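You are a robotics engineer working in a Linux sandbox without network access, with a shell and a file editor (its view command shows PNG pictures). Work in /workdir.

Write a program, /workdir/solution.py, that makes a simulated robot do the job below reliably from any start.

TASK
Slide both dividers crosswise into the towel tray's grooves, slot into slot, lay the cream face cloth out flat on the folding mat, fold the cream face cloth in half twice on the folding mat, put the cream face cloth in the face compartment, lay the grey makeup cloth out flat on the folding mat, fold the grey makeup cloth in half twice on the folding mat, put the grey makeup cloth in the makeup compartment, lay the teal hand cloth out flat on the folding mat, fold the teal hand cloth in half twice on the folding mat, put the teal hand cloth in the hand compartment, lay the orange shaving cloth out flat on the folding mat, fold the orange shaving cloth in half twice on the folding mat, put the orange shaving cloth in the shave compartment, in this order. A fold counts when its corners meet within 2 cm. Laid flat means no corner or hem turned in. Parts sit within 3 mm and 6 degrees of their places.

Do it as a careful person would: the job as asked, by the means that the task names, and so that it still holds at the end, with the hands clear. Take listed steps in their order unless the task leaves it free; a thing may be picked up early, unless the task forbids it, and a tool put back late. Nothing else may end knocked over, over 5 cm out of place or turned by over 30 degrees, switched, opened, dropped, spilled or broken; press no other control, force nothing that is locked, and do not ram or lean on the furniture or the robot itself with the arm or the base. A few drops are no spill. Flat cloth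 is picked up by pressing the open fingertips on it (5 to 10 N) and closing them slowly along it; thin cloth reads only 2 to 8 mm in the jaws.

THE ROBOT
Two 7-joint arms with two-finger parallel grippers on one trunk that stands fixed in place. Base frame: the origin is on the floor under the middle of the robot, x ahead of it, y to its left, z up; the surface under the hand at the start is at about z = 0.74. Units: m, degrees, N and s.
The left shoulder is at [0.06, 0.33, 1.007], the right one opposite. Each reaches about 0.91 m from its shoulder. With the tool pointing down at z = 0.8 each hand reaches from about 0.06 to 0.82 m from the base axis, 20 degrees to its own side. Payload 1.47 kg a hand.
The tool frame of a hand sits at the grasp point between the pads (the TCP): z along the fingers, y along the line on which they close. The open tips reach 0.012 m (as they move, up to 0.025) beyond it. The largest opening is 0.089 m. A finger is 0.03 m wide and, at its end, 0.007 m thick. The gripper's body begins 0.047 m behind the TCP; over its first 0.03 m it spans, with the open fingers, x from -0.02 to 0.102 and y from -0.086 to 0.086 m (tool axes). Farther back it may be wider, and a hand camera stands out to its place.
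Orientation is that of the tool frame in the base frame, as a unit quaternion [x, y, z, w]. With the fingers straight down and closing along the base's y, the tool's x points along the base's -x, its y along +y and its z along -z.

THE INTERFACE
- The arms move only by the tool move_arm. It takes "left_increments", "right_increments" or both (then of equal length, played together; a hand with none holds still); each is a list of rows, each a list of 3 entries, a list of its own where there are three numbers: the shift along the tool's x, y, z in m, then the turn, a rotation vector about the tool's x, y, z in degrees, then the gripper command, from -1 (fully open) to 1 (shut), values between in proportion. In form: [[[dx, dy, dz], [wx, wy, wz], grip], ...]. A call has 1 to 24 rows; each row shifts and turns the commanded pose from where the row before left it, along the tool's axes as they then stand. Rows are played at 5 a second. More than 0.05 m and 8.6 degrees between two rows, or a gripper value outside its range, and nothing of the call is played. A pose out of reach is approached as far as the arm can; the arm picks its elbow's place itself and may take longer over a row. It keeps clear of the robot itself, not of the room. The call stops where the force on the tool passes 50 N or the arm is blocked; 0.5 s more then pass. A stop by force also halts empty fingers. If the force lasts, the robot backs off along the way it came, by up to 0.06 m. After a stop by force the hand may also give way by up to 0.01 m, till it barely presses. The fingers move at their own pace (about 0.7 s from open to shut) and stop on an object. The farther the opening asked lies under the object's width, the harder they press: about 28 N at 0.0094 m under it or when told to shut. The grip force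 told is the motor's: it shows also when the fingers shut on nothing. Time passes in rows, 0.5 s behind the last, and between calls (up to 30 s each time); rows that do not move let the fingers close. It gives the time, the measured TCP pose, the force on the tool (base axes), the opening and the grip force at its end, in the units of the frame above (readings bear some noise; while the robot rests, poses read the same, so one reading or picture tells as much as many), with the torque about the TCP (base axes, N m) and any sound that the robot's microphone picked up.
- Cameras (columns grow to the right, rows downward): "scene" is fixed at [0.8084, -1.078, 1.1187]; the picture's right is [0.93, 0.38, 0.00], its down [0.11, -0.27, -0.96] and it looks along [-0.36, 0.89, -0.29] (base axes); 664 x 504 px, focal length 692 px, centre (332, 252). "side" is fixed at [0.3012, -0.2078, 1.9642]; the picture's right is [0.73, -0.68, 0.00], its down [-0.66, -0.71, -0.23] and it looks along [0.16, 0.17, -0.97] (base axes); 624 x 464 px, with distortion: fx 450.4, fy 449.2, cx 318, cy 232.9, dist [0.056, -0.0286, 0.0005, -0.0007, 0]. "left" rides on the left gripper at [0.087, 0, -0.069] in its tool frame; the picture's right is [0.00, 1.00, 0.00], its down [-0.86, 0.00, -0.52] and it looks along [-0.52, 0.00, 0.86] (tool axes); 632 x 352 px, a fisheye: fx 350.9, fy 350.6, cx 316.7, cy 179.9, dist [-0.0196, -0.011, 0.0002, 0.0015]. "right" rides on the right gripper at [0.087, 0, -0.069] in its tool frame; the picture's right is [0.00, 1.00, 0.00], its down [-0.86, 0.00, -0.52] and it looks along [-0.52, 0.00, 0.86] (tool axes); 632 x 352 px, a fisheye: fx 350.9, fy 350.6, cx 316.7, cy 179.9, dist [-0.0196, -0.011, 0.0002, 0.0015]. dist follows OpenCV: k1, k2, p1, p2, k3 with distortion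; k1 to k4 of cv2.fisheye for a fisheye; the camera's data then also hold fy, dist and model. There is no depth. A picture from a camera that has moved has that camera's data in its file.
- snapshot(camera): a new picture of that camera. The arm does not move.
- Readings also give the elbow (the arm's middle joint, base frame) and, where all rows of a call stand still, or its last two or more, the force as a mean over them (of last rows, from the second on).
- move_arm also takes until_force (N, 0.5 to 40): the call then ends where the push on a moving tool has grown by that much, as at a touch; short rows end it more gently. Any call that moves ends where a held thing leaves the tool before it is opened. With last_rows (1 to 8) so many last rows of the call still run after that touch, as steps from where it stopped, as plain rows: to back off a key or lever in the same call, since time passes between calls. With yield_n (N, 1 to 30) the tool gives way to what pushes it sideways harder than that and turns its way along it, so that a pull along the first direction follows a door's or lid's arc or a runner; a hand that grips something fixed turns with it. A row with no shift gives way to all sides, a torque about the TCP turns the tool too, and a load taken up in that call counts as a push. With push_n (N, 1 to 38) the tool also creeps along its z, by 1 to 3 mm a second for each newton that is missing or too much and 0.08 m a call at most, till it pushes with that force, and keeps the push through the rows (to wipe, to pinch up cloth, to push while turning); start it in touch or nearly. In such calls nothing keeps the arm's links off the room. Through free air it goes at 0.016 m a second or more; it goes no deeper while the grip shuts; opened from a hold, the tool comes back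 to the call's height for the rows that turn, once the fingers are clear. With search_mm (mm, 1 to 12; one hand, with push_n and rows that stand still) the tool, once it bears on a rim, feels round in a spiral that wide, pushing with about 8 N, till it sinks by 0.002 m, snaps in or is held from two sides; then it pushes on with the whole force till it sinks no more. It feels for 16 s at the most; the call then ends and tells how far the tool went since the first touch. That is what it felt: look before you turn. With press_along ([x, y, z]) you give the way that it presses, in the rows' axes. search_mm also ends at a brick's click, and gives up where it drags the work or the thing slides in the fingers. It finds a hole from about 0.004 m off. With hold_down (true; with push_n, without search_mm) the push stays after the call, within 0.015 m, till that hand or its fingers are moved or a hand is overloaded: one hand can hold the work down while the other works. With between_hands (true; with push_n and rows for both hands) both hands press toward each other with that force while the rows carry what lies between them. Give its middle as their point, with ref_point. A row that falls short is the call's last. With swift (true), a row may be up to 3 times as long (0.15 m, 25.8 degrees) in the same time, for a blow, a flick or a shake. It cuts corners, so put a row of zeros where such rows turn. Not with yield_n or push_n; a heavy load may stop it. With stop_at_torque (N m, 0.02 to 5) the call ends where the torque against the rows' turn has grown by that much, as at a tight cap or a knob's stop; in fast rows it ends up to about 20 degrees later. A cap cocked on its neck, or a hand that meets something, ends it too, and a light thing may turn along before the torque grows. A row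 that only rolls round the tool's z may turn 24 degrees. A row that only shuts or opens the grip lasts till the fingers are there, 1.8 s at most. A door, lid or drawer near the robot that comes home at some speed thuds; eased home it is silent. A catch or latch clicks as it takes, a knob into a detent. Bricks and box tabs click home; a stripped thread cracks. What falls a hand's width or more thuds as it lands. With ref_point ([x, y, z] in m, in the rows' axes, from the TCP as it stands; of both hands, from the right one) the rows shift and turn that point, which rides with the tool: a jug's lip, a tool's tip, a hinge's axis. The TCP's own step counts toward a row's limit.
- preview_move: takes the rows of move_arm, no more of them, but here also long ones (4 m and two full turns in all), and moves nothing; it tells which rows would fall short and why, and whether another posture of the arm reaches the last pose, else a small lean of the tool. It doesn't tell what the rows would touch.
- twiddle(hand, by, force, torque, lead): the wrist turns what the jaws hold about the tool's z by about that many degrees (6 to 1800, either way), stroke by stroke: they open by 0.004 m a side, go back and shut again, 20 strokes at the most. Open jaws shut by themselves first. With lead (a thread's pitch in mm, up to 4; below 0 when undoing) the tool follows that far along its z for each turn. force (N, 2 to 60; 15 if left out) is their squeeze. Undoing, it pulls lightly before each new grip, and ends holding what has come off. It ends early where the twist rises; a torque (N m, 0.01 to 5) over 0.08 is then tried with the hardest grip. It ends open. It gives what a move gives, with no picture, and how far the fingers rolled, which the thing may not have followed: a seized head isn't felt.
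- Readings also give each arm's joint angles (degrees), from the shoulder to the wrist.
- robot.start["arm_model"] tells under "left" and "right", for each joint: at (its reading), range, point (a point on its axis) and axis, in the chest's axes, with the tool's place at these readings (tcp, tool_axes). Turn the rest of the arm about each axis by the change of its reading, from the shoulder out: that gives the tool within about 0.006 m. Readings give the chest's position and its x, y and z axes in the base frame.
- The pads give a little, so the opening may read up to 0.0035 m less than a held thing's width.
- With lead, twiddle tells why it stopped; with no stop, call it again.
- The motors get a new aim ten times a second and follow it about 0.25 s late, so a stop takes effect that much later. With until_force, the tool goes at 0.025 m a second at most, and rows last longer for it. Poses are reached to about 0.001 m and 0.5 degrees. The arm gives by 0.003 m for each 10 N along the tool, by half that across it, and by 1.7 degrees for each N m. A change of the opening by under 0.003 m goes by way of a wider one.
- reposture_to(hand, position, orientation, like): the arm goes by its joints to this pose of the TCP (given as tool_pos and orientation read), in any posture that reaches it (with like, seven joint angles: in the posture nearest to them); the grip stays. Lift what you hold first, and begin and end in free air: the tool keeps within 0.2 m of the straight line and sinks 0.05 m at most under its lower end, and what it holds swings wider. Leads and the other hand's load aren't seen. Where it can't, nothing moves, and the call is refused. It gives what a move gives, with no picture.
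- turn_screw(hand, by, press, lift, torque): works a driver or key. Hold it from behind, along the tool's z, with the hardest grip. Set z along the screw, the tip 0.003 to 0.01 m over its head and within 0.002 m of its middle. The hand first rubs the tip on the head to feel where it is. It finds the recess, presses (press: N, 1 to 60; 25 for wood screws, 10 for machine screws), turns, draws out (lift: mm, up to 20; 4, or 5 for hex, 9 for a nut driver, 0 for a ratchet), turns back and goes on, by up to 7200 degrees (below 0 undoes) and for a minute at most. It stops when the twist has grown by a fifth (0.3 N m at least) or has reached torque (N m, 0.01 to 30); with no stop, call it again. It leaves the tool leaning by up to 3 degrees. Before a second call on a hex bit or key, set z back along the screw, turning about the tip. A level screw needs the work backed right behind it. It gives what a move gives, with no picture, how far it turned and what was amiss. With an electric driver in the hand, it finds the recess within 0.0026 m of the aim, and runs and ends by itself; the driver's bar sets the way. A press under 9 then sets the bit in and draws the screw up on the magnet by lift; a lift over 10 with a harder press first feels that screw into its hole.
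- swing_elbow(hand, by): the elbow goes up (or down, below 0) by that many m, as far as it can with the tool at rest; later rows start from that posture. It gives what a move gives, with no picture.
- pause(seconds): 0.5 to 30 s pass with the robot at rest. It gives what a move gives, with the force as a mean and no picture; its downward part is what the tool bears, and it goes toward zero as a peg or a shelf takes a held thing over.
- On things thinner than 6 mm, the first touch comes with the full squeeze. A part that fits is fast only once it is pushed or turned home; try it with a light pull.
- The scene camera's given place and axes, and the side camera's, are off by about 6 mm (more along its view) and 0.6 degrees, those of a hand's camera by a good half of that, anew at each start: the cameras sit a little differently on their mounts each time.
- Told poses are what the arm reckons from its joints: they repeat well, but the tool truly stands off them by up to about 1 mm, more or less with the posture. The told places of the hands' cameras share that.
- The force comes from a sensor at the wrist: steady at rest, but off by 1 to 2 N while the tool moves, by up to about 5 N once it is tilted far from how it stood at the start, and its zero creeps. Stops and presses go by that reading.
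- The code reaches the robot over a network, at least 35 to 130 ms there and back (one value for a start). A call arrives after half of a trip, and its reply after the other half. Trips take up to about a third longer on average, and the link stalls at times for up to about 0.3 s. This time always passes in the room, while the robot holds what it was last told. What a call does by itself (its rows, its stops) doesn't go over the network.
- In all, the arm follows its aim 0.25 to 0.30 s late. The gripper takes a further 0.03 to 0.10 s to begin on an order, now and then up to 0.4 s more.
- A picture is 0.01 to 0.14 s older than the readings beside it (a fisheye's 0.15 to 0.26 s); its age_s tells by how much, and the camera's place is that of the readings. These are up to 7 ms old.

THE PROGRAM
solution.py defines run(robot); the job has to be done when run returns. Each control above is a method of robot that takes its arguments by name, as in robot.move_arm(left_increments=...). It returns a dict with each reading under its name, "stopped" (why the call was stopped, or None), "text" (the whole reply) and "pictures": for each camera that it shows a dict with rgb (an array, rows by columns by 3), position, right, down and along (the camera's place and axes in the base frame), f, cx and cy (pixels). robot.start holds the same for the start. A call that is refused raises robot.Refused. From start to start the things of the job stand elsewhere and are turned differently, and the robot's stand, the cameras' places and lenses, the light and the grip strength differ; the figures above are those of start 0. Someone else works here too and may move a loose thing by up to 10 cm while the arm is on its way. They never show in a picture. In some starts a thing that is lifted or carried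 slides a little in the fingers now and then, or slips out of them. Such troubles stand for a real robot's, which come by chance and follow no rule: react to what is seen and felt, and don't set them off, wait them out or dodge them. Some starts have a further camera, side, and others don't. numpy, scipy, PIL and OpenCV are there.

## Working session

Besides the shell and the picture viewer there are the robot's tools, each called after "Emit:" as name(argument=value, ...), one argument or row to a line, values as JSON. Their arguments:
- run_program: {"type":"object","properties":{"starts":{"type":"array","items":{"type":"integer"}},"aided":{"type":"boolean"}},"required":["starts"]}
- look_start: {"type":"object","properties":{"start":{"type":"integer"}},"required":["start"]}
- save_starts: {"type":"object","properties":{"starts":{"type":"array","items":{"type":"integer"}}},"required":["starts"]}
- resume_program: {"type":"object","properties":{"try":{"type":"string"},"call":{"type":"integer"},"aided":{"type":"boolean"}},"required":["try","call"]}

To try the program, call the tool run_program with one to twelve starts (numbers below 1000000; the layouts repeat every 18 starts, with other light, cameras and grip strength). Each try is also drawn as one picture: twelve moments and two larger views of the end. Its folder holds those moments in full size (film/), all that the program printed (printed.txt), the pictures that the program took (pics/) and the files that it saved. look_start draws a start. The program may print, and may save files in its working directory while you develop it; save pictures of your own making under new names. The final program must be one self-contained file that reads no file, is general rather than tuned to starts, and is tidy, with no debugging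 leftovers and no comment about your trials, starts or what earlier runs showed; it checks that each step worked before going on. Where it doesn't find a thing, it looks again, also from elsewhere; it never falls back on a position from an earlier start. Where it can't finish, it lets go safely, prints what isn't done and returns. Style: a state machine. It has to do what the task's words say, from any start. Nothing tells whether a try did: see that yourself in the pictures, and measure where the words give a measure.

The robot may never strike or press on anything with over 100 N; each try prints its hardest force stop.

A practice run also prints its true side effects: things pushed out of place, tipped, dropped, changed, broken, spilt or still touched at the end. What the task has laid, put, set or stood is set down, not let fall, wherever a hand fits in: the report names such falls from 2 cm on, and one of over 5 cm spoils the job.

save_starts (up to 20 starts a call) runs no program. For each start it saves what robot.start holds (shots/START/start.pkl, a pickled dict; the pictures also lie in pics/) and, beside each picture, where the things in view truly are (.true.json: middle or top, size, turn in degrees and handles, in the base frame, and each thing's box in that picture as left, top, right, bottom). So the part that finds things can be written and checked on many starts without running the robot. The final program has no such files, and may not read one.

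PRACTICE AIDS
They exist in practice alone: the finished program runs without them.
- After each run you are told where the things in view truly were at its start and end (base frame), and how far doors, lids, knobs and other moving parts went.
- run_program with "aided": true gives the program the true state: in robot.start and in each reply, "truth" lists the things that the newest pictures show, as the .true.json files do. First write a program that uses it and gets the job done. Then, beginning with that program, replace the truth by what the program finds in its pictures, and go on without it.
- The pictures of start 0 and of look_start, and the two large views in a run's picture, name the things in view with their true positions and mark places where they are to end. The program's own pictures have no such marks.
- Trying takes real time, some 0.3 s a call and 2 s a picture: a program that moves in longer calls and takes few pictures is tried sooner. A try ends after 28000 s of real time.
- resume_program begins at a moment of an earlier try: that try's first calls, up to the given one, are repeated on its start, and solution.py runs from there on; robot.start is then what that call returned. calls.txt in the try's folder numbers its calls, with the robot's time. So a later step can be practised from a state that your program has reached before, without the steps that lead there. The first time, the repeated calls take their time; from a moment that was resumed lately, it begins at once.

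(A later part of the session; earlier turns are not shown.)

```bash
cd /workdir && sed -n 420,800p src/g_job.py
```

```text
    # ------------------------------------------------------------ laying out

    def intruder(self):
        """The colour, outline and innermost point of another cloth that reaches onto the mat, or None."""
        for colour in self.todo[1:]:
            cloth = self.eyes.cloth(colour, self.mat_views, self.mat.centre)
            if cloth and self.mat.outside(cloth.points).min() < -0.016:
                return colour, cloth, cloth.points[self.mat.outside(cloth.points).argmin()]
        return None

    def clear_mat(self):
        """Lifts the tip of another cloth off the mat."""
        if len(self.todo) > 1 and self.tries(State.CLEAR_MAT) < 8:
            self.measure_mat()
            if intruder := self.intruder():
                colour, cloth, tip = intruder
                x, y = self.mat.local(cloth.centre)
                axis, hand = int(y - 0.035 > x), "left" if self.mat.local(tip)[1] > -0.05 else "right"
                way = self.mat.axes[axis] * (self.mat.half[axis] + 0.01 - self.mat.local(tip)[axis])
                near = cloth.points[np.linalg.norm(cloth.points - tip, axis=1) < 0.05].mean(0)
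                place = tip + 0.03 * unit(near - tip)
                self.step_aside(other(hand))
                self.pinch(**{hand: pose(place, MAT_Z, self.arms[hand].azimuth(place, heading(way), 180), 0.04)})
                held = self.hands.at[hand]
                self.hands.carry({hand: shifted(held, way / 2, np.linalg.norm(way) / 2), "step": 0.02},
                                 {hand: shifted(held, way, 0.015), "step": 0.02})
                self.let_go([hand], np.zeros(2), width=0.04)
                self.places[colour] = cloth.centre + way / 2
                return State.CLEAR_MAT
        return State.FIND_CLOTH

    def find_cloth(self):
        """Looks down on the cloth where it was last seen, or else searches the table for it."""
        for shift in LOOK_SHIFTS:
            for height in (0.98, 1.02, 1.08):
                place = self.places[self.item]
                if place is None:
                    break
                hand = "left" if self.mat.local(place)[1] > 0 else "right"
                views = self.eyes.look(hand, **{hand: self.arms[hand].overhead(place, height),
                                                other(hand): self.aside(other(hand))})
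                if self.see_cloth(views, place):
                    return State.DRAW_OUT
            self.note_cloths(self.look_at_table(shift))
        raise Trouble(f"the {self.item} cloth isn't in sight")

    def see_cloth(self, views, place, *window):
        """Notes the cloth's outline and place; tells whether all that lies on the table is in sight."""
        self.cloth = self.eyes.cloth(self.item, views, place, *window)
        self.places[self.item] = self.cloth and self.cloth.centre
        return bool(self.cloth) and (self.eyes.table.outside(self.cloth.cut.reshape(-1, 2)) < -0.002).sum() < 60

    def draw_out(self):
        """Picks the cloth up by its plainest corner and trails it over the mat."""
        def worth(choice):
            corner, hand = choice
            lean = np.linalg.norm(self.arms[hand].lean(corner.tip))
            return (corner.merit - 0.012 * lean - (lean > 32) - (self.tray.outside(corner.tip) < 0.035)
                    - 0.003 * np.linalg.norm(self.trail_poses(hand, 0)[0][4:6])
                    + 0.02 * SIDE[hand] * np.sign(self.mat.local(corner.tip)[1]))

        if self.tray.outside(self.cloth.centre) < 0:
            return State.FISH_OUT
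        corners = self.cloth.corners() or [Corner(self.cloth.points, self.cloth.points[:, 0].argmax())]
        corner, hand = max(((c, hand) for c in corners for hand in HANDS), key=worth)
        arm, place = self.arms[hand], corner.tip + T["do_in"] * corner.inward
        lean = arm.lean(place)
        az = arm.outward(place) if np.linalg.norm(lean) > 4 else arm.azimuth(place, heading(corner.inward), 180)
        self.note("corner", hand, corner.tip, round(corner.merit, 2), lean)
        return self.pull(hand, pose(place, self.ground(place), az, T["do_w"], lean), corner.inward)

    def fish_out(self):
        """Feels for a cloth that lies askew in the tray, where it is farthest from the walls, and takes it out."""
        inner = self.cloth.centre + 0.6 * (self.cloth.points - self.cloth.centre)
        room = np.minimum(np.abs(self.tray.outside(inner)), np.abs(self.tray.local(inner)).min(1))
        over = pose(inner[room.argmax()], CLEAR_Z, self.tray.yaw + 90 * (self.tries(State.FISH_OUT) % 2), 0.04)
        self.hands.travel(right=over)
        self.hands.move(dict(right=changed(over, z=FLOOR_Z), step=0.005), until_force=4)
        return self.pull("right", self.hands.at["right"], unit(self.cloth.centre - over[:2]))

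    def pull(self, hand, grip, inward):
        """Pinches the cloth near a corner, lifts it till it hangs free, and trails it over the mat."""
        arm, centre, az = self.arms[hand], self.cloth.centre, grip[3]
        self.step_aside(other(hand))
        self.pinch(**{hand: grip})
        way = (((grip[:2] + centre) / 2, 0.95), (centre + 0.4 * (self.mat.centre - centre), 1.12))
        if self.tray.outside(centre) < 0.05:
            way = (way[0], (centre, 1.15), (self.mat.at(0, -0.14), 1.15))
        self.hands.carry(*[{hand: pose(xy, z, az, 0, arm.lean(xy, z))} for xy, z in way])
        self.trail(hand, az + self.mat.yaw - 90 * SIDE[hand] - heading(inward))
        return State.OPEN_UP

    def ground(self, xy):
        return MAT_Z if self.mat.outside(xy) < 0.01 else TABLE_Z

    def trail_poses(self, hand, az):
        arm = self.arms[hand]
        way = [(self.mat.at(0.0, 0.04 + SIDE[hand] * y), MAT_Z + z) for y, z in ((-0.18, 0.375), (0.08, 0.06), (0.195, 0.03))]
        az = arm.outward(way[1][0]) + np.clip(wrap(az - arm.outward(way[1][0])), -135, 135)
        return [pose(xy, z, az, 0, arm.lean(xy, z)) for xy, z in way]

    def trail(self, hand, az):
        """Draws the hanging cloth down along the mat toward the hand's own side; its lowest corner trails behind."""
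        first, *rest = self.trail_poses(hand, az)
        self.hands.carry({hand: first}, swift=True)
        self.hands.carry(*[{hand: p, "step": 0.04} for p in rest])
        self.places[self.item], self.spreads = self.mat.at(0, 0.04), 0

    def open_up(self):
        """The free hand takes the hem near the trailing corner; laid down by both, the cloth shows a whole edge."""
        holder = next(hand for hand in HANDS if self.hands.at[hand][6] == 0)
        hand, held = other(holder), self.hands.at[holder][:2]
        side = SIDE[hand]
        views = self.eyes.look(hand, **{hand: pose(held + 0.35 * side * self.mat.axes[1], 0.98, 90 * side, FULL_OPEN,
                                                   (0, 8 * side))})
        self.see_cloth(views, self.mat.centre)
        corners = [c for c in self.cloth.corners() if distance(c.tip, held) > 0.24] if self.cloth else []
        if not corners:
            self.let_go([holder], -side * self.mat.axes[1], sweep=0.01)
            return State.INSPECT
        corner = max(corners, key=lambda c: distance(c.tip, held) + 0.03 * c.merit)
        way = 1 if corner.on_length > corner.back_length else -1
        before, hem, after = np.take(self.cloth.points, corner.index + way * np.array([60, 72, 84]), 0, mode="wrap")
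        place = hem + 0.018 * way * left_of(unit(after - before))
        self.note("hem", corner.tip, round(corner.angle), corner.on_length, corner.back_length, round(distance(corner.tip, held), 3))
        az = 90 * side + wrap(heading(place - held) - 90 * side)
        self.pinch(**{hand: pose(place, self.ground(place), self.within_wrist(hand, place, az), T["ou_w"])})
        self.lay_down(distance(place, held) - 0.005, 0.23)
        return State.INSPECT

    def within_wrist(self, hand, place, az):
        """The azimuth, or its opposite where the wrist can't turn so far."""
        turn = az - self.arms[hand].outward(place)
        return az if abs(turn) < 165 else az - 180 * np.sign(turn)

    def measure_mat(self, *viewpoint):
        self.mat_views, before = self.look_at_mat(*viewpoint), self.mat.centre
        if self.eyes.update("mat", self.mat_views) and distance(before, self.mat.centre) > 0.02:
            self.mat_views = self.look_at_mat(*viewpoint)

    def inspect(self):
        """Decides whether the cloth lies flat on the mat, can be spread by one edge, or has to be drawn out anew."""
        self.measure_mat()
        if not self.see_cloth(self.mat_views, self.mat.centre):
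            return State.FIND_CLOTH
        corners, stray = self.cloth.quadrangle()
        corners = np.roll(corners, -int(self.mat.local(corners).sum(1).argmax()), 0)
        sides = np.linalg.norm(corners - np.roll(corners, -1, 0), axis=1)
        yaw = heading(corners[0] - corners[2] + left_of(corners[3] - corners[1])) - 45
        self.note("rect", self.mat.local(corners).round(3).tolist(), sides.round(3), round(stray, 4), round(self.cloth.area, 4), yaw)
        self.corners = np.array([self.cloth.farthest(direction(yaw + turn)) + 0.002 * direction(yaw + 90 * np.sign(turn))
                                 for turn in (45, 135, -135, -45)])
        self.frame = Slab(self.corners[1], yaw, (0, 0), MAT_Z)
        placed = (self.mat.outside(self.corners) < (-0.009, -0.011, -0.004, -0.009)).all()
        if placed and stray < 0.0105 and np.abs(sides - CLOTH_SIDE).max() < 0.012:
            return State.FOLD_ONCE
        if not placed and self.cloth.area > 0.975 * CLOTH_SIDE ** 2 and self.slides < 2:
            return State.SLIDE
        self.pair = self.best_edge()
        doubled = self.spreads >= 2 and self.cloth.area < 0.75 * CLOTH_SIDE ** 2
        return State.SPREAD if self.pair and not doubled else State.DRAW_OUT

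    def best_edge(self):
        """The two corners, in counter-clockwise order, that most likely have one whole hem between them."""
        best, corners = (0.12, None), self.cloth.corners()
        for a in corners:
            for b in corners:
                hem, chord = self.cloth.stretch(a.index, b.index), distance(a.tip, b.tip)
                if 0.215 < chord < CLOTH_SIDE + 0.012 and len(hem) < 290:
                    worth = (np.sqrt((a.merit + 0.03) * (b.merit + 0.03)) * np.exp(-((chord - CLOTH_SIDE) / 0.035) ** 2)
                             * (1 - 0.8 * self.mat.local((a.tip + b.tip) / 2)[0]))
                    if worth > best[0] and min(self.tray.outside(a.tip), self.tray.outside(b.tip)) > 0.02:
                        best = worth, (a, b)
        self.note("edge", round(best[0], 2), best[1] and [c.tip for c in best[1]])
        return best[1]

    def spread(self):
        """Takes two neighbouring corners and lays the cloth down flat."""
        a, b = self.pair
        self.spreads, self.slides = self.spreads + 1, 0
        grips = [(a.tip + T["sp_in"] * a.on + 0.012 * left_of(a.on), -a.on),
                 (b.tip + T["sp_in"] * b.back - 0.012 * left_of(b.back), -b.back)]
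        grips = dict(zip(HANDS, sorted(grips, key=lambda grip: -grip[0][1])))
        poses = {}
        for hand, (place, outward) in grips.items():
            az = self.within_wrist(hand, place, 90 * SIDE[hand] + wrap(heading(outward) - 90 * SIDE[hand]))
            poses[hand] = pose(place, self.ground(place), az, T["sp_w"], self.arms[hand].lean(place))
        self.pinch(**poses)
        self.lay_down(max(distance(grips["left"][0], grips["right"][0]), CLOTH_SIDE - 0.008 - 2 * T["sp_in"]), 0.238)
        return State.INSPECT

    def slide(self):
        """Moves the flat cloth to the middle of the mat under the spread fingertips of both hands."""
        lying = self.mat.placed(*self.corners.mean(0), self.frame.yaw)
        leading = np.copysign(0.055, lying.local(self.mat.centre)[0])
        first, last = ({hand: pose(frame.at(leading, 0.095 * side), MAT_Z + 0.008, frame.yaw + 90 * side, 0.08)
                        for hand, side in SIDE.items()} for frame in (lying, self.mat))
        self.slides += 1
        self.hands.travel(**first)
        self.hands.move(dict(first, rows=4), dict(last, rows=4, step=0.006), last, push_n=3)
        return State.INSPECT

    # ------------------------------------------------------------ folding and stowing

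    def fold_over(self, ends, layers):
        """Carries the held hem over in an arch to the given places, lets it go there and smooths it out."""
        first = {hand: self.hands.at[hand] for hand in ends}
        ways = {hand: ends[hand] - first[hand][:2] for hand in ends}
        way = np.mean(list(ways.values()), 0)
        top = 0.425 * np.linalg.norm(way)
        self.hands.carry(*[dict({hand: shifted(p, ways[hand] * share, z, lean=p[4:6] * (1 - share))
                                 for hand, p in first.items()}, step=0.025)
                           for share, z in ((0.4, top), (0.6, top), (1.0, T["f_z"] * layers))])
        self.note("held")
        self.let_go(ends, unit(way), 0.045, 0.0)
        self.note("free")
        self.smooth({hand: end - T["sm_back"] * unit(way) for hand, end in ends.items()}, unit(way), layers)

    def smooth(self, pins, outward, layers, stroke=0.07):
        """Pins the layers with one fingertip, so that they can't shift, and strokes the hem flat with the other."""
        def opening(width, z=0.0, **pace):
            lean = outward * np.degrees(np.arcsin(T["sm_h"] / (width + 0.007)))
            return dict({hand: pose(pin + outward * width / 2, MAT_Z + 0.0029 * layers + T["sm_h"] / 2 + z,
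                                    self.hands.at[hand][3], width, lean) for hand, pin in pins.items()}, **pace)

        self.hands.move(opening(0.01, 0.05, rows=2), opening(0.01, 0.015, rows=2), opening(0.01, rows=2), opening(0.01),
                        *map(opening, np.linspace(0.01, stroke, 8)), opening(stroke, rows=2),
                        opening(stroke, 0.015), opening(stroke, 0.06))

    def see_folded(self, size, z):
        """Looks closely at the folded cloth; tells whether its outline fills the place that the fold should leave."""
        self.measure_mat(-0.135, 0.19)
        self.see_cloth(self.mat_views, self.mat.centre, 0.2, z)
        if not self.cloth:
            return False
        local = self.frame.local(self.cloth.points)
        misfit = np.r_[local.min(0), local.max(0)] - (0, -size[1], size[0], 0)
        self.note("box", misfit, self.cloth.area)
        return np.abs(misfit).max() < 0.035

    def fold_once(self):
        """Both hands bring the far corners onto the near ones.

        They end a little to the left, since the second fold will shift the two layers against each other."""
        far_left, near_left, near_right, far_right = self.corners
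        ahead, left = self.frame.axes
        edges, ends = {}, {}
        for hand, far, near in (("left", far_left, near_left), ("right", far_right, near_right)):
            inset = -T["f1_in"] * SIDE[hand] * left
            edges[hand] = self.cloth.border(far + inset, ahead), self.frame.yaw + 90 * SIDE[hand]
            ends[hand] = (self.cloth.border(near + inset, -ahead) + (T["f1_deep"] - T["f1_on"]) * ahead
                          + (T["f1_left"] - T["f1_slack"] * SIDE[hand]) * left)
        if not self.scoop(edges, -ahead, T["f1_deep"], T["f1_step"], 0.002):
            return State.INSPECT
        self.fold_over(ends, 2)
        self.note("f1")
        return State.CHECK_HALF

    def check_half(self):
        """Measures how far the upper corners lie from the lower ones."""
        ahead, left = self.frame.axes
        if not self.see_folded((CLOTH_SIDE / 2, CLOTH_SIDE), MAT_Z + 0.005):
            return State.FIND_CLOTH
        self.tops = [top_corner(view, self.cloth.farthest(side * left - ahead), (ahead, -side * left), MAT_Z + 0.011)
                     for view, side in zip(self.mat_views, SIDE.values())]
        if any(top is None for top in self.tops):
            return State.DRAW_OUT
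        gaps = (self.tops - self.corners[1:3]) @ self.frame.axes.T
        self.note("gaps", gaps.round(4).tolist())
        self.handle = "left", self.tops[0], MAT_Z + 0.006
        return self.judged(np.linalg.norm(gaps, axis=1).max(), State.FOLD_AGAIN)

    def judged(self, gap, onward):
        """The next state for a fold whose corners lie this far apart."""
        self.gaps[self.item] = gap
        return onward if gap < CORNER_GAP or self.tries(State.UNFOLD) >= 4 else State.UNFOLD

    def fold_again(self):
        """The right hand brings the right end, both layers, onto the left end."""
        far_left, near_left, near_right, far_right = self.corners
        skew = (self.tops[0] - near_left - self.tops[1] + near_right) @ self.frame.axes[0]
        edge = near_right + T["f2_from_open"] * unit(far_right - near_right)
        goal = near_left + (T["f2_from_open"] + skew / 2 + T["f2_fwd"]) * unit(far_left - near_left)
        way = unit(goal - edge)
        if not self.scoop({"right": (edge, heading(way) - 90)}, way, T["f2_deep"], 0.007, 0.005):
            return State.CHECK_HALF
        self.fold_over({"right": goal - (T["f2_deep"] - T["f2_on"]) * way}, 4)
        self.note("f2")
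        return State.CHECK_QUARTER

    def check_quarter(self):
        """Measures how far apart the four corners lie; the two covered ones are known from before."""
        near_left, (ahead, left) = self.corners[1], self.frame.axes
        if not self.see_folded((CLOTH_SIDE / 2, CLOTH_SIDE / 2), MAT_Z + 0.014):
            return State.FIND_CLOTH
        tips = self.cloth.tips(self.frame.yaw)
        top = top_corner(self.mat_views[0], tips[1], (ahead, -left), MAT_Z + 0.023)
        if top is None:
            return State.DRAW_OUT
        self.handle = "left", top, MAT_Z + 0.018
        self.note("packet", self.frame.local([self.tops[0], top, *tips]).round(4).tolist(), extent([near_left, self.tops[0], top, *tips]))
        return self.judged(extent([near_left, self.tops[0], top, *tips]), State.STOW)

    def unfold(self):
        """Takes a cloth whose corners don't meet by its top layer, to lay it out anew."""
        hand, corner, z = self.handle
        inward = direction(self.mat.yaw - 45)
        return self.pull(hand, pose(corner + 0.04 * inward, z, self.mat.yaw + 90, 0.04), inward)

    def compartment(self, colour):
        middle = self.tray.at(self.quarters[COMPARTMENTS[colour]] * (self.tray.half / 2 - 0.0028))
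        return Slab(middle, self.tray.yaw, self.tray.half / 2 - 0.006, FLOOR_Z)

    def stow(self):
        """Takes the folded cloth by all its layers and trails it in over the far wall, which keeps the layers taut."""
        def over(way, z, lean=0.0, **pace):
            return dict(right=pose(place + way * direction(yaw), FLOOR_Z + z, yaw + 90 + T["st_turn"], 0,
                                   -lean * direction(yaw)), **pace)

        hands, ahead = self.hands, self.frame.axes[0]
        self.look_at_tray(60, left=self.aside("left"))
        edge = self.cloth.border(self.frame.at(0, -T["st_off"]), -ahead)
        depth = T["st_deep"] + np.clip(-self.frame.local(edge)[0], 0.001, 0.009)
        if not self.scoop({"right": (edge, self.frame.yaw + 90)}, ahead, depth, T["st_step"], 0.0122):
            return State.CHECK_QUARTER
        held, yaw = hands.at["right"], wrap(self.tray.yaw, 90)
        place = Slab(self.compartment(self.item).centre, yaw, (0, 0), 0).at(self.frame.local(held[:2]) + (-0.057, 0.055))
        hands.carry(*[dict(right=shifted(held, way * ahead, z), step=0.025)
                      for way, z in ((0.014, 0.036), (0.06, 0.09), (0.06, 0.17))], over(0.125, 0.17, step=0.04))
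        self.note("hang")
        hands.carry(*[over(*stage, step=0.02) for stage in ((0.125, 0.10), (0.05, 0.07), (0.02, 0.05, T["st_lean"] / 2), (0, T["st_z"], T["st_lean"]))])
        self.note("held")
        self.let_go(["right"], -direction(yaw), 0.055, 0.0)
        self.note("laid")
        return State.CHECK_STOWED

    def lies_inside(self, colour, view):
        """The outline of a cloth that lies wholly within its compartment, or None."""
        room = self.compartment(colour)
        cloth = self.eyes.cloth(colour, [view], room.centre, 0.16, RIM_Z - 0.005)
        self.note("inside", cloth and (room.outside(cloth.points).max(), cloth.area))
        return cloth if cloth and room.outside(cloth.points).max() < 0.004 and cloth.area > 0.012 else None

    def check_stowed(self):
        """Sees that the cloth lies in its compartment and that its corners still meet."""
        self.cloth, yaw = self.lies_inside(self.item, self.look_at_tray(60)), wrap(self.tray.yaw, 90)
        self.places[self.item] = self.compartment(self.item).centre
        if not self.cloth:
            return State.FIND_CLOTH
        corner = self.cloth.farthest(direction(yaw + 135))
        view, = self.eyes.look("right", right=camera_pose(corner + 0.015 * direction(yaw + 135), FLOOR_Z + 0.24, 90, 14))
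        near = self.eyes.cloth(self.item, [view], corner, 0.14, FLOOR_Z + 0.012)
        tips = (near or self.cloth).tips(yaw)
        top = top_corner(view, tips[1], (direction(yaw), direction(yaw - 90)), FLOOR_Z + 0.022)
        self.handle = "right", corner if top is None else top, FLOOR_Z + 0.018
        self.note("tray", top is not None and (tips - top).round(4).tolist(), top is not None and extent([top, *tips]))
        return self.judged(extent([self.handle[1], *tips]), State.NEXT_ITEM)

    def review(self):
        """Looks over the filled tray and tells what is amiss."""
        view = self.look_at_tray(0)
        faults = [f"the {colour} cloth isn't inside its compartment" for colour in COMPARTMENTS
                  if not self.lies_inside(colour, view)]
        faults += [f"the {colour} cloth's corners lie {1000 * gap:.0f} mm apart" for colour, gap in self.gaps.items()
                   if gap >= CORNER_GAP]
        print("Not done: " + "; ".join(faults) if faults else "Done: the dividers sit and the four cloths are stowed.")
        return State.DONE


def run(robot):
    Job(robot).run()
```

```bash
cd /workdir && cat src/c_vision.py src/d_eyes.py src/e_outline.py
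```

```text
# ---------------------------------------------------------------- cameras

class Slab:
    """A level rectangle: its centre, its yaw in degrees, its half sizes and the height of its top."""

    def __init__(self, centre, yaw, half, z):
        self.centre, self.yaw, self.half, self.z = np.array(centre, float), float(yaw), np.array(half, float), z
        self.axes = np.array([direction(yaw), direction(yaw + 90)])

    def at(self, *local):
        return self.centre + np.squeeze(local) @ self.axes

    def local(self, xy):
        return (np.asarray(xy) - self.centre) @ self.axes.T

    def outside(self, xy):
        """How far points lie outside; negative inside."""
        return (np.abs(self.local(xy)) - self.half).max(-1)

    def midline(self, share):
        """Points along a share of the line through the centre in the yaw's direction."""
        return self.centre + np.outer(np.linspace(-share, share, 9) * self.half[0], self.axes[0])

    def placed(self, x, y, yaw):
        return Slab((x, y), yaw, self.half, self.z)


class Grid:
    """A level raster: rows run along the yaw's direction and columns to its left."""

    def __init__(self, centre, half, z, cell=0.001, yaw=0.0):
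        self.frame, self.cell = Slab(centre, yaw, np.broadcast_to(half, 2), z), cell
        shape = np.round(2 * self.frame.half / cell).astype(int) + 1
        self.xy = self.frame.at(np.stack(np.indices(shape), -1) * cell - self.frame.half)
        self.points = np.dstack([self.xy, np.full(shape, z)])

    def disc(self, diameter):
        return cv2.getStructuringElement(cv2.MORPH_ELLIPSE, (int(diameter / self.cell) | 1,) * 2)

    def blob(self, mask, thinnest):
        """The largest part of a mask, without holes and without streaks thinner than the given width."""
        parts, count = ndimage.label(cv2.morphologyEx(mask.astype(np.uint8), cv2.MORPH_OPEN, self.disc(thinnest)))
        if count == 0:
            return np.zeros_like(mask)
        core = parts == 1 + np.argmax(np.bincount(parts.ravel())[1:])
        return ndimage.binary_fill_holes(mask & (cv2.dilate(core.astype(np.uint8), self.disc(thinnest)) > 0))

    def snug(self, mask, rgb):
        """The mask with its border moved to where the colour is halfway between those of its two sides."""
        def blur(image):
            return cv2.GaussianBlur(image, (0, 0), 0.004 / self.cell).reshape(image.shape)

        seen, rgb = np.isfinite(rgb[..., 0]), np.nan_to_num(rgb)
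        sides = [cv2.erode((side & seen).astype(np.float32), self.disc(0.009))[..., None] for side in (mask, ~mask)]
        inner, outer = (blur(rgb * side) / (blur(side) + 1e-9) for side in sides)
        border = (sum(sides) == 0) & (np.minimum(*map(blur, sides)) > 0.001)
        return np.where(border[..., 0] & seen, ((rgb - 0.45 * inner - 0.55 * outer) * (inner - outer)).sum(-1) > 0, mask)

    def area(self, mask):
        return mask.sum() * self.cell ** 2

    def outline(self, mask):
        """The border of a mask's largest part: points 1 mm apart, counter-clockwise."""
        contours = cv2.findContours(mask.astype(np.uint8), cv2.RETR_EXTERNAL, cv2.CHAIN_APPROX_NONE)[0]
        columns, rows = max(contours, key=cv2.contourArea)[:, 0].T
        points = ndimage.gaussian_filter1d(self.xy[rows, columns], 1.5, axis=0, mode="wrap")
        if cv2.contourArea(points.astype(np.float32), True) < 0:
            points = points[::-1]
        points = np.vstack([points, points[:1]])
        way = np.r_[0, np.cumsum(np.linalg.norm(np.diff(points, axis=0), axis=1))]
        return np.column_stack([np.interp(np.arange(0, way[-1], 0.001), way, c) for c in points.T])


class View:
    """A picture of a hand camera, with the table's colour and a correction of the camera's seat on its mount."""

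    def __init__(self, picture, white, mount):
        self.picture = picture
        self.focal = np.array([picture["f"], picture["fy"]])
        self.centre = np.array([picture["cx"], picture["cy"]])
        self.told = Rotation.from_matrix(np.column_stack([picture[k] for k in ("right", "down", "along")]))
        self.seat(mount)
        self.rgb = ((picture["rgb"] + 4.0) / (white + 4.0)).astype(np.float32)

    def seat(self, mount):
        self.place = self.picture["position"] + self.told.apply(mount[:3])
        self.axes = (self.told * Rotation.from_rotvec(mount[3:])).as_matrix()

    def hide(self, points):
        """Blanks what lies behind the convex body of these points."""
        if ((points - self.place) @ self.axes[:, 2]).max() > 0:
            mask = np.zeros(self.rgb.shape[:2], np.uint8)
            cv2.fillConvexPoly(mask, cv2.convexHull(self.pixels(points).round().astype(np.int32)), 1)
            self.rgb[mask > 0] = np.nan

    def bend(self, angle):
        return angle * np.polyval(np.r_[self.picture["dist"][::-1], 1], angle ** 2)

    def pixels(self, points):
        local = (np.asarray(points) - self.place) @ self.axes
        radius = np.hypot(local[..., 0], local[..., 1]) + 1e-12
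        angle = np.minimum(np.arctan2(radius, local[..., 2]), 1.4)
        return local[..., :2] * (self.bend(angle) / radius)[..., None] * self.focal + self.centre

    def rays(self, pixels):
        flat = (np.asarray(pixels) - self.centre) / self.focal
        bent = np.linalg.norm(flat, axis=-1) + 1e-12
        angle = bent
        for _ in range(8):
            angle = angle + bent - self.bend(angle)
        return np.concatenate([flat * (np.sin(angle) / bent)[..., None], np.cos(angle)[..., None]], -1) @ self.axes.T

    def on_plane(self, pixels, z):
        rays = self.rays(pixels)
        return self.place[:2] + rays[..., :2] * ((z - self.place[2]) / rays[..., 2])[..., None]

    def sample(self, points):
        """Colours relative to the table's at an array (rows, columns, 3) of points; NaN where unseen."""
        where = self.pixels(points).astype(np.float32)
        return cv2.remap(self.rgb, where[..., 0], where[..., 1], cv2.INTER_LINEAR, borderValue=(np.nan,) * 3)


def composite(views, grid):
    """The grid's colours, each from the nearest camera that sees it."""
    samples = np.array([view.sample(grid.points) for view in views])
    far = np.array([np.linalg.norm(grid.xy - view.place[:2], axis=-1) for view in views]) + 9 * np.isnan(samples[..., 0])
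    return np.take_along_axis(samples, far.argmin(0)[None, ..., None], 0)[0]


def tones(rgb):
    """Log brightness, red over green, and yellow over blue less the yellowing of shadows."""
    r, g, b = np.moveaxis(np.log(rgb), -1, 0)
    brightness = (r + g + b) / 3
    return np.stack([brightness, r - g, (r + g) / 2 - b + 0.1 * brightness], -1)


def shows(rgb, *names):
    """Where the colours are nearest to one of the named surfaces."""
    misfit = (((tones(rgb)[..., None, :] - np.float32(list(TONES.values()))) * np.float32([0.05, 1.5, 1])) ** 2).sum(-1)
    return np.isin(misfit.argmin(-1), [list(TONES).index(name) for name in names]) & np.isfinite(rgb[..., 0])


def peak(values):
    """The index of each row's maximum, between whole numbers."""
    index = np.nan_to_num(values[:, 1:-1], nan=-np.inf).argmax(1) + 1
    a, b, c = (values[np.arange(len(values)), index + k] for k in (-1, 0, 1))
    return index + np.clip(np.nan_to_num(0.5 * (a - c) / (a - 2 * b + c - 1e-12)), -1, 1)


def border_pixels(view, slab, name, reach):
    """Where the borders of the mat or the tray show in a view: (axis, sign, height, pixels) for each side."""
    sides, across = [], np.arange(-reach - 0.005, reach + 0.005, 0.0005)
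    for axis, sign in ((0, 1), (0, -1), (1, 1), (1, -1)):
        z = TABLE_Z if sign * slab.local(view.place[:2])[axis] > slab.half[axis] else slab.z
        out = sign * slab.axes[axis]
        feet = slab.centre + out * slab.half[axis] + np.outer(
            np.linspace(-0.92, 0.92, 30) * slab.half[1 - axis], slab.axes[1 - axis])
        rgb = np.mean([view.sample(lifted(feet[:, None] + across[:, None] * out + shift * left_of(out), z))
                       for shift in (-0.003, -0.001, 0.001, 0.003)], 0)
        contrast = rgb @ ((-1, 0, 1) if name == "tray" else (0, 0, 1))
        index = 10 + peak(ndimage.gaussian_filter1d(contrast, 1.5, axis=1, order=1)[:, 10:-10])
        rows, whole = np.arange(len(feet)), index.round().astype(int)
        inner, outer = (rows, whole - 7), (rows, whole + 7)
        good = shows(rgb[inner], *SURFACES[name]) & (contrast[outer] > contrast[inner] + 0.12)
        good &= shows(rgb[outer], "table", "cream") | (shows(rgb[outer], "mat") & (name != "mat"))
        points = feet + np.outer(across[0] + 0.0005 * index, out)
        sides.append((axis, sign, z, view.pixels(lifted(points[good], z))))
    return sides


def border_misfit(view, slab, sides):
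    return np.concatenate([sign * slab.local(view.on_plane(pixels, z))[:, axis] - slab.half[axis]
                           for axis, sign, z, pixels in sides])


def fit_slab(slab, name, views):
    """Moves a slab onto its borders in the views; returns the misfit of its worst side, and the slab."""
    for reach in (0.02, 0.008):
        borders = [(view, border_pixels(view, slab, name, reach)) for view in views]
        side_of = np.concatenate([np.full(len(side[3]), k) for _, sides in borders for k, side in enumerate(sides)])
        seen = np.flatnonzero(np.bincount(side_of, minlength=4) >= 4)
        if len(seen) < 3:
            return np.inf, slab
        fit = optimize.least_squares(
            lambda x: np.concatenate([border_misfit(view, slab.placed(*x), sides) for view, sides in borders]),
            np.r_[slab.centre, slab.yaw], loss="soft_l1", f_scale=0.001, x_scale=[0.001, 0.001, 0.2], ftol=1e-4)
        slab = slab.placed(*fit.x)
    return max(np.median(np.abs(fit.fun[side_of == k])) for k in seen), slab


def likeliest(grid, evidence, half):
    """The centre and yaw of the rectangle that covers the most evidence."""
    stencil, best = Grid((0, 0), 0.3, 0, grid.cell), []
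    for yaw in range(-90, 90, 3):
        inside = Slab((0, 0), yaw, half, 0).outside(stencil.xy) < 0
        score = cv2.filter2D(evidence.astype(np.float32), -1, (inside / inside.sum()).astype(np.float32),
                             borderType=cv2.BORDER_CONSTANT)
        best.append((score.max(), yaw, grid.xy.reshape(-1, 2)[score.argmax()]))
    _, yaw, centre = max(best)
    return centre, yaw


def gripper_parts(width):
    """Convex bodies, in the tool frame, around the pads, the knuckles and, last, the rest of the hand."""
    def body(*sections):
        return np.array([(x, y, z) for xs, ys, z in sections for x in xs for y in ys])

    tip, half = tip_reach(width) + 0.002, width / 2
    waist = ((-0.017, 0.017), (half - 0.002, half + 0.017), tip - 0.042)
    pad = body(((-0.013, 0.013), (half - 0.002, half + 0.009), tip), waist)
    knuckle = body(waist, ((-0.020, 0.020), (half - 0.008, half + 0.025), tip - 0.055))
    palm = body(*[((-0.05, 0.11), (-0.08, 0.08), z) for z in (-0.04, -0.35)])
    return pad, pad * [1, -1, 1], knuckle, knuckle * [1, -1, 1], palm


def table_grid(z):
    return Grid((0.55, 0.0), (0.5, 0.95), z, 0.005)


class Eyes:
    """Takes pictures with the hand cameras and keeps the places of the mat and the tray up to date."""

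    def __init__(self, robot, hands):
        self.robot, self.hands = robot, hands
        self.white, self.mount = {}, {hand: np.zeros(6) for hand in HANDS}
        self.slabs, self.table = {}, None

    def snap(self, hand):
        picture = self.robot.snapshot(camera=hand)["pictures"][hand]
        if hand not in self.white:
            colours = picture["rgb"].reshape(-1, 3)
            self.white[hand] = np.median(colours[colours.min(1) >= np.percentile(colours.min(1), 80)], 0)
        view = View(picture, self.white[hand], self.mount[hand])
        view.hand = hand
        for owner in HANDS:
            for part in gripper_parts(self.hands.width(owner))[:-1 if owner == hand else None]:
                view.hide(self.hands.rotation(owner).apply(part) + self.hands.reading[owner + "_tool_pos"])
        return view

    def look(self, *cameras, **poses):
        """Brings the hands to the poses and returns a view for each of the cameras."""
        self.hands.travel(**poses)
        return [self.snap(hand) for hand in cameras]

    def update(self, name, views, afresh=False):
        """Measures the mat or the tray, near its last place or else anywhere; tells whether it was found."""
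        fits = [] if afresh else [fit_slab(self.slabs[name], name, views)]
        if afresh or fits[0][0] > 0.003:
            half, z = SLABS[name]
            grid = table_grid(z)
            rgb = composite(views, grid)
            centre, yaw = likeliest(grid, shows(rgb, *SURFACES[name]) - 0.5 * shows(rgb, "table", "divider"), half)
            fits += [fit_slab(Slab(centre, wrap(yaw + turn, 180), half, z), name, views) for turn in (0, 90)]
        misfit, slab = min(fits, key=lambda fit: fit[0])
        found = misfit < (0.007 if self.mount["right"].any() else 0.016)
        if found:
            self.slabs[name] = slab
        return found

    def calibrate(self, views):
        """Finds how the cameras sit on the hands, so that all views agree on the mat and the tray."""
        def apply(x):
            self.mount = {"left": x[:6], "right": x[6:12]}
            self.slabs = {name: slab.placed(*p) for (name, slab), p in zip(self.slabs.items(), x[12:].reshape(2, 3))}
            for view in views:
                view.seat(self.mount[view.hand])

        def misfit(x):
            apply(x)
            return np.concatenate([border_misfit(view, self.slabs[name], sides) for view, name, sides in borders]
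                                  + [x[:12] * np.tile(np.repeat([0.3, 0.17], 3), 2)])

        x = np.concatenate([self.mount[hand] for hand in HANDS] + [np.r_[s.centre, s.yaw] for s in self.slabs.values()])
        for reach in (0.012, 0.004):
            borders = [(view, name, border_pixels(view, slab, name, reach))
                       for view in views for name, slab in self.slabs.items()]
            x = optimize.least_squares(misfit, x, loss="soft_l1", f_scale=0.0005, ftol=1e-4,
                                       x_scale=np.r_[np.full(12, 0.001), [0.001, 0.001, 0.2] * 2]).x
            apply(x)

    def mark_table(self):
        """Marks the work area round the mat; it begins where the mat or the tray does, whichever is nearer."""
        mat, tray = self.slabs["mat"], self.slabs["tray"]
        ahead = direction(wrap(mat.yaw, 90))
        near = min(s.centre @ ahead - np.abs(s.axes @ ahead) @ s.half for s in (mat, tray)) - 0.002
        self.table = Slab(mat.centre + ahead * (near + 0.3 - mat.centre @ ahead), heading(ahead), (0.3, 0.7), TABLE_Z)

    def spot_dividers(self, views):
        """The rough centre and yaw of the dividers that stand outside the tray."""
        grid = table_grid(0.772)
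        rgb = composite(views, grid)
        free = (self.slabs["tray"].outside(grid.xy) > 0.005) & (self.table.outside(grid.xy) < 0)
        return likeliest(grid, shows(rgb, "divider", "tray", "cream") & (tones(rgb)[..., 0] < -0.8) & free, (0.17, 0.03))

    def silhouette(self, colour, views, grid):
        """Where every view that sees the spot shows the cloth of this colour, and where no view sees."""
        samples = [cv2.GaussianBlur(view.sample(grid.points), (3, 3), 0) for view in views]
        unseen = np.all([np.isnan(rgb[..., 0]) for rgb in samples], 0) | (self.table.outside(grid.xy) > 0)
        mask = np.all([grid.snug(shows(rgb, colour), rgb) | np.isnan(rgb[..., 0]) for rgb in samples], 0) & ~unseen
        return grid.blob(mask, 0.013), unseen

    def cloth(self, colour, views, centre, half=0.3, z=MAT_Z + 0.002):
        """The outline of a cloth near a place, or None."""
        grid = Grid(centre, half, z, half / 240)
        mask, unseen = self.silhouette(colour, views, grid)
        if grid.area(mask) < 0.004:
            return None
        cut = grid.xy[unseen & (cv2.dilate(mask.astype(np.uint8), grid.disc(0.006)) > 0)]
        return Outline(grid.outline(mask), grid.area(mask), grid.xy[mask].mean(0), cut)


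def top_hem(view, corner, along, outward, z, first):
    """A point and the direction of the innermost straight step down in brightness that runs toward a corner, or None."""
    way, across, slopes = np.arange(first, first + 0.036, 0.001), np.arange(-0.036, 0.014, 0.0005), np.linspace(-0.3, 0.3, 25)
    offsets = across + slopes[:, None, None] * (way - way.mean())[:, None]
    points = corner + way[:, None, None] * along + offsets[..., None] * outward
    rgb = view.sample(lifted(points.reshape(-1, len(across), 2), z)).reshape(*offsets.shape, 3)
    light = np.log(rgb @ np.median(np.nan_to_num(rgb[:, :, 0], nan=1), (0, 1)) ** 3).mean(1)
    fine, coarse = (ndimage.gaussian_filter1d(light, width, order=1) for width in (1.5, 6))
    steps = np.nan_to_num(np.minimum(coarse - fine, -fine))
    found = np.flatnonzero((steps.max(0) > 0.018) & (steps.max(0) == ndimage.maximum_filter1d(steps.max(0), 9)))
    if not len(found):
        return None
    return corner + way.mean() * along + across[found[0]] * outward, along + slopes[steps[:, found[0]].argmax()] * outward


def top_corner(view, corner, ways, z):
    """The corner of a folded cloth's top layer, near that of its outline, from which the hems run two ways; or None."""
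    for first in (0.02, 0.005):
        hems = [top_hem(view, corner, along, -inward, z, first) for along, inward in (ways, ways[::-1])]
        if None in hems:
            return None
        corner = meeting(*hems[0], *hems[1])
    return corner


def top_edges(view, centre):
    """The long straight streaks near a place that, seen from above, have the colour of a standing divider."""
    grid = Grid(centre, 0.25, DIVIDER_Z)
    brightness, red, yellow = np.moveaxis(np.nan_to_num(tones(cv2.GaussianBlur(view.sample(grid.points), (3, 3), 0))), -1, 0)
    ridge = cv2.morphologyEx(red - 0.45 * yellow, cv2.MORPH_TOPHAT, grid.disc(0.017))
    points, edges = grid.xy[(ridge > 0.09) & (brightness < -0.6) & (red > 0.13) & (red < 0.42)], []
    for _ in range(7):
        if len(points) < 300:
            break
        offsets = np.round((points[::3] - centre) @ direction(np.arange(0, 180, 0.5)) / 0.002).astype(int) + 200
        votes = ndimage.uniform_filter1d(np.array([np.bincount(o, minlength=401) for o in offsets.T], float), 3)
        angle, offset = np.unravel_index(votes.argmax(), votes.shape)
        across = np.abs((points - centre) @ direction(angle / 2) - (offset - 200) * 0.002)
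        line, points = points[across < 0.005], points[across > 0.015]
        middle, along = line.mean(0), np.linalg.eigh(np.cov(line.T))[1][:, 1]
        way = np.sort((line - middle) @ along)
        streak = max(np.split(way, np.flatnonzero(np.diff(way) > 0.025) + 1), key=np.ptp)
        if len(np.unique(streak // 0.002)) > 70:
            edges.append(Slab(middle + along * streak[[0, -1]].mean(), heading(along), (np.ptp(streak) / 2, 0), DIVIDER_Z))
    return edges


def read_labels(view, tray):
    """Which quarter of the tray bears which word, as signs along the tray's axes."""
    def pattern(ink):
        strokes = (np.diff(1 * (ink > 0.5)) > 0).sum(1)
        rows, columns = np.nonzero((ink > 0.5) & (ndimage.median_filter(strokes, 5) >= 0.3 * strokes.max())[:, None])
        if len(rows) < 20:
            raise Trouble("the tray's labels can't be read")
        crop = cv2.resize(ink[rows.min():rows.max() + 1, columns.min():columns.max() + 1], (96, 16),
                          interpolation=cv2.INTER_AREA)
        crop = cv2.GaussianBlur(crop, (0, 0), 1.5)
        return unit((crop - crop.mean()).ravel()), np.log((np.ptp(columns) + 1) / (np.ptp(rows) + 1))

    words = [pattern(cv2.putText(np.zeros((120, 500), np.uint8), word.upper(), (20, 80), cv2.FONT_HERSHEY_TRIPLEX,
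                                 2, 1, 3).astype(np.float32)) for word in COMPARTMENTS.values()]
    quarters, inks = [np.array(q) for q in ((1, 1), (1, -1), (-1, 1), (-1, -1))], []
    for quarter in quarters:
        red = view.sample(Grid(tray.at(quarter * (tray.half / 2 - 0.002)), 0.07, FLOOR_Z, yaw=tray.yaw).points)[..., 0]
        red = np.nan_to_num(red, nan=np.nanmedian(red))[::-1, ::-1].copy()
        ink = 1 - red / cv2.morphologyEx(red, cv2.MORPH_CLOSE, np.ones((11, 11)))
        inks.append(np.clip(ink / np.percentile(ink, 99), 0, 1))
    best = None
    for turn in range(4):
        scores = np.array([[seen @ word - 0.5 * abs(shape - word_shape) for word, word_shape in words]
                           for seen, shape in (pattern(np.rot90(ink, turn)) for ink in inks)])
        order = optimize.linear_sum_assignment(-scores.T)[1]
        total = scores[order, range(4)].sum()
        if best is None or total > best[0]:
            best = total, order
    return {word: quarters[i] for word, i in zip(COMPARTMENTS.values(), best[1])}


class Corner:
    """A pointed place of an outline: its tip, the directions of its two legs, and how much it looks like a hem's corner."""

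    def __init__(self, points, index):
        def leg(sign):
            run = points[(index + sign * np.arange(4, 120)) % len(points)]
            way = unit(run[20:26].mean(0) - run[:6].mean(0))
            stray = np.abs((run - run[:26].mean(0)) @ left_of(way)) > 0.0015 + 0.08 * 0.001 * np.arange(len(run))
            return run[:26].mean(0), way, 0.001 * (4 + np.r_[stray, True].argmax())

        (a, self.back, self.back_length), (b, self.on, self.on_length) = leg(-1), leg(1)
        self.index, self.inward = index, unit(self.back + self.on)
        self.angle = (heading(self.back) - heading(self.on)) % 360
        sharp = meeting(a, self.back, b, self.on)
        blunt = distance(sharp, points[index])
        self.tip = sharp if blunt < 0.006 else points[index]
        self.merit = (np.exp(-((self.angle - 88) / 26) ** 2) / (1 + (blunt / 0.006) ** 2)
                      * np.sqrt(min(self.back_length, 0.08) * min(self.on_length, 0.08)) / 0.08)


class Outline:
    """The outline of a cloth as seen from above; cut holds the points where it runs out of sight."""

    def __init__(self, points, area, centre, cut):
        self.points, self.area, self.centre, self.cut = points, area, centre, cut

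    def corners(self):
        ahead, behind = np.roll(self.points, -14, 0) - self.points, self.points - np.roll(self.points, 14, 0)
        turn = wrap(np.degrees(np.arctan2(*ahead.T[::-1]) - np.arctan2(*behind.T[::-1])))
        tips = np.flatnonzero((turn > 32) & (turn == ndimage.maximum_filter1d(turn, 31, mode="wrap")))
        return [Corner(self.points, i) for i in tips
                if not len(self.cut) or np.linalg.norm(self.cut - self.points[i], axis=1).min() > 0.008]

    def farthest(self, way):
        return self.points[(self.points @ way).argmax()]

    def border(self, place, way):
        """Where the line through a place leaves the outline in a direction."""
        return self.points[((self.points - place) @ way - 3 * np.abs((self.points - place) @ left_of(way))).argmax()]

    def tips(self, yaw):
        """The corners of the layers that stick out at the near left of a folded cloth."""
        near = self.points[np.linalg.norm(self.points - self.farthest(direction(yaw + 135)), axis=1) < 0.04]
        return [near[(near @ direction(yaw + turn)).argmax()] for turn in (110, 135, 160)]

    def stretch(self, first, last):
        return self.points[np.arange(first, first + (last - first) % len(self.points) + 1) % len(self.points)]

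    def quadrangle(self):
        """The corners, counter-clockwise, of the four lines that fit the outline best, and its farthest stray from them."""
        centre, size, yaw = cv2.minAreaRect(self.points.astype(np.float32))
        local = Slab(centre, yaw, size, 0).local(self.points)
        tips = [int((local @ signs).argmax()) for signs in ((1, 1), (-1, 1), (-1, -1), (1, -1))]
        normals, offsets, stray = [], [], 0.0
        for first, last in zip(tips, np.roll(tips, -1)):
            side = self.stretch(first, last)
            if len(side) < 40:
                return self.points[tips], np.inf
            normals.append(np.linalg.eigh(np.cov(side[8:-8].T))[1][:, 0])
            offsets.append(side[8:-8].mean(0) @ normals[-1])
            stray = max(stray, np.abs(side @ normals[-1] - offsets[-1]).max())
        corners = np.array([np.linalg.lstsq([normals[k - 1], normals[k]], [offsets[k - 1], offsets[k]])[0]
                            for k in range(4)])
        return corners, max(stray, *(np.linalg.norm(self.points - c, axis=1).min() for c in corners))
```

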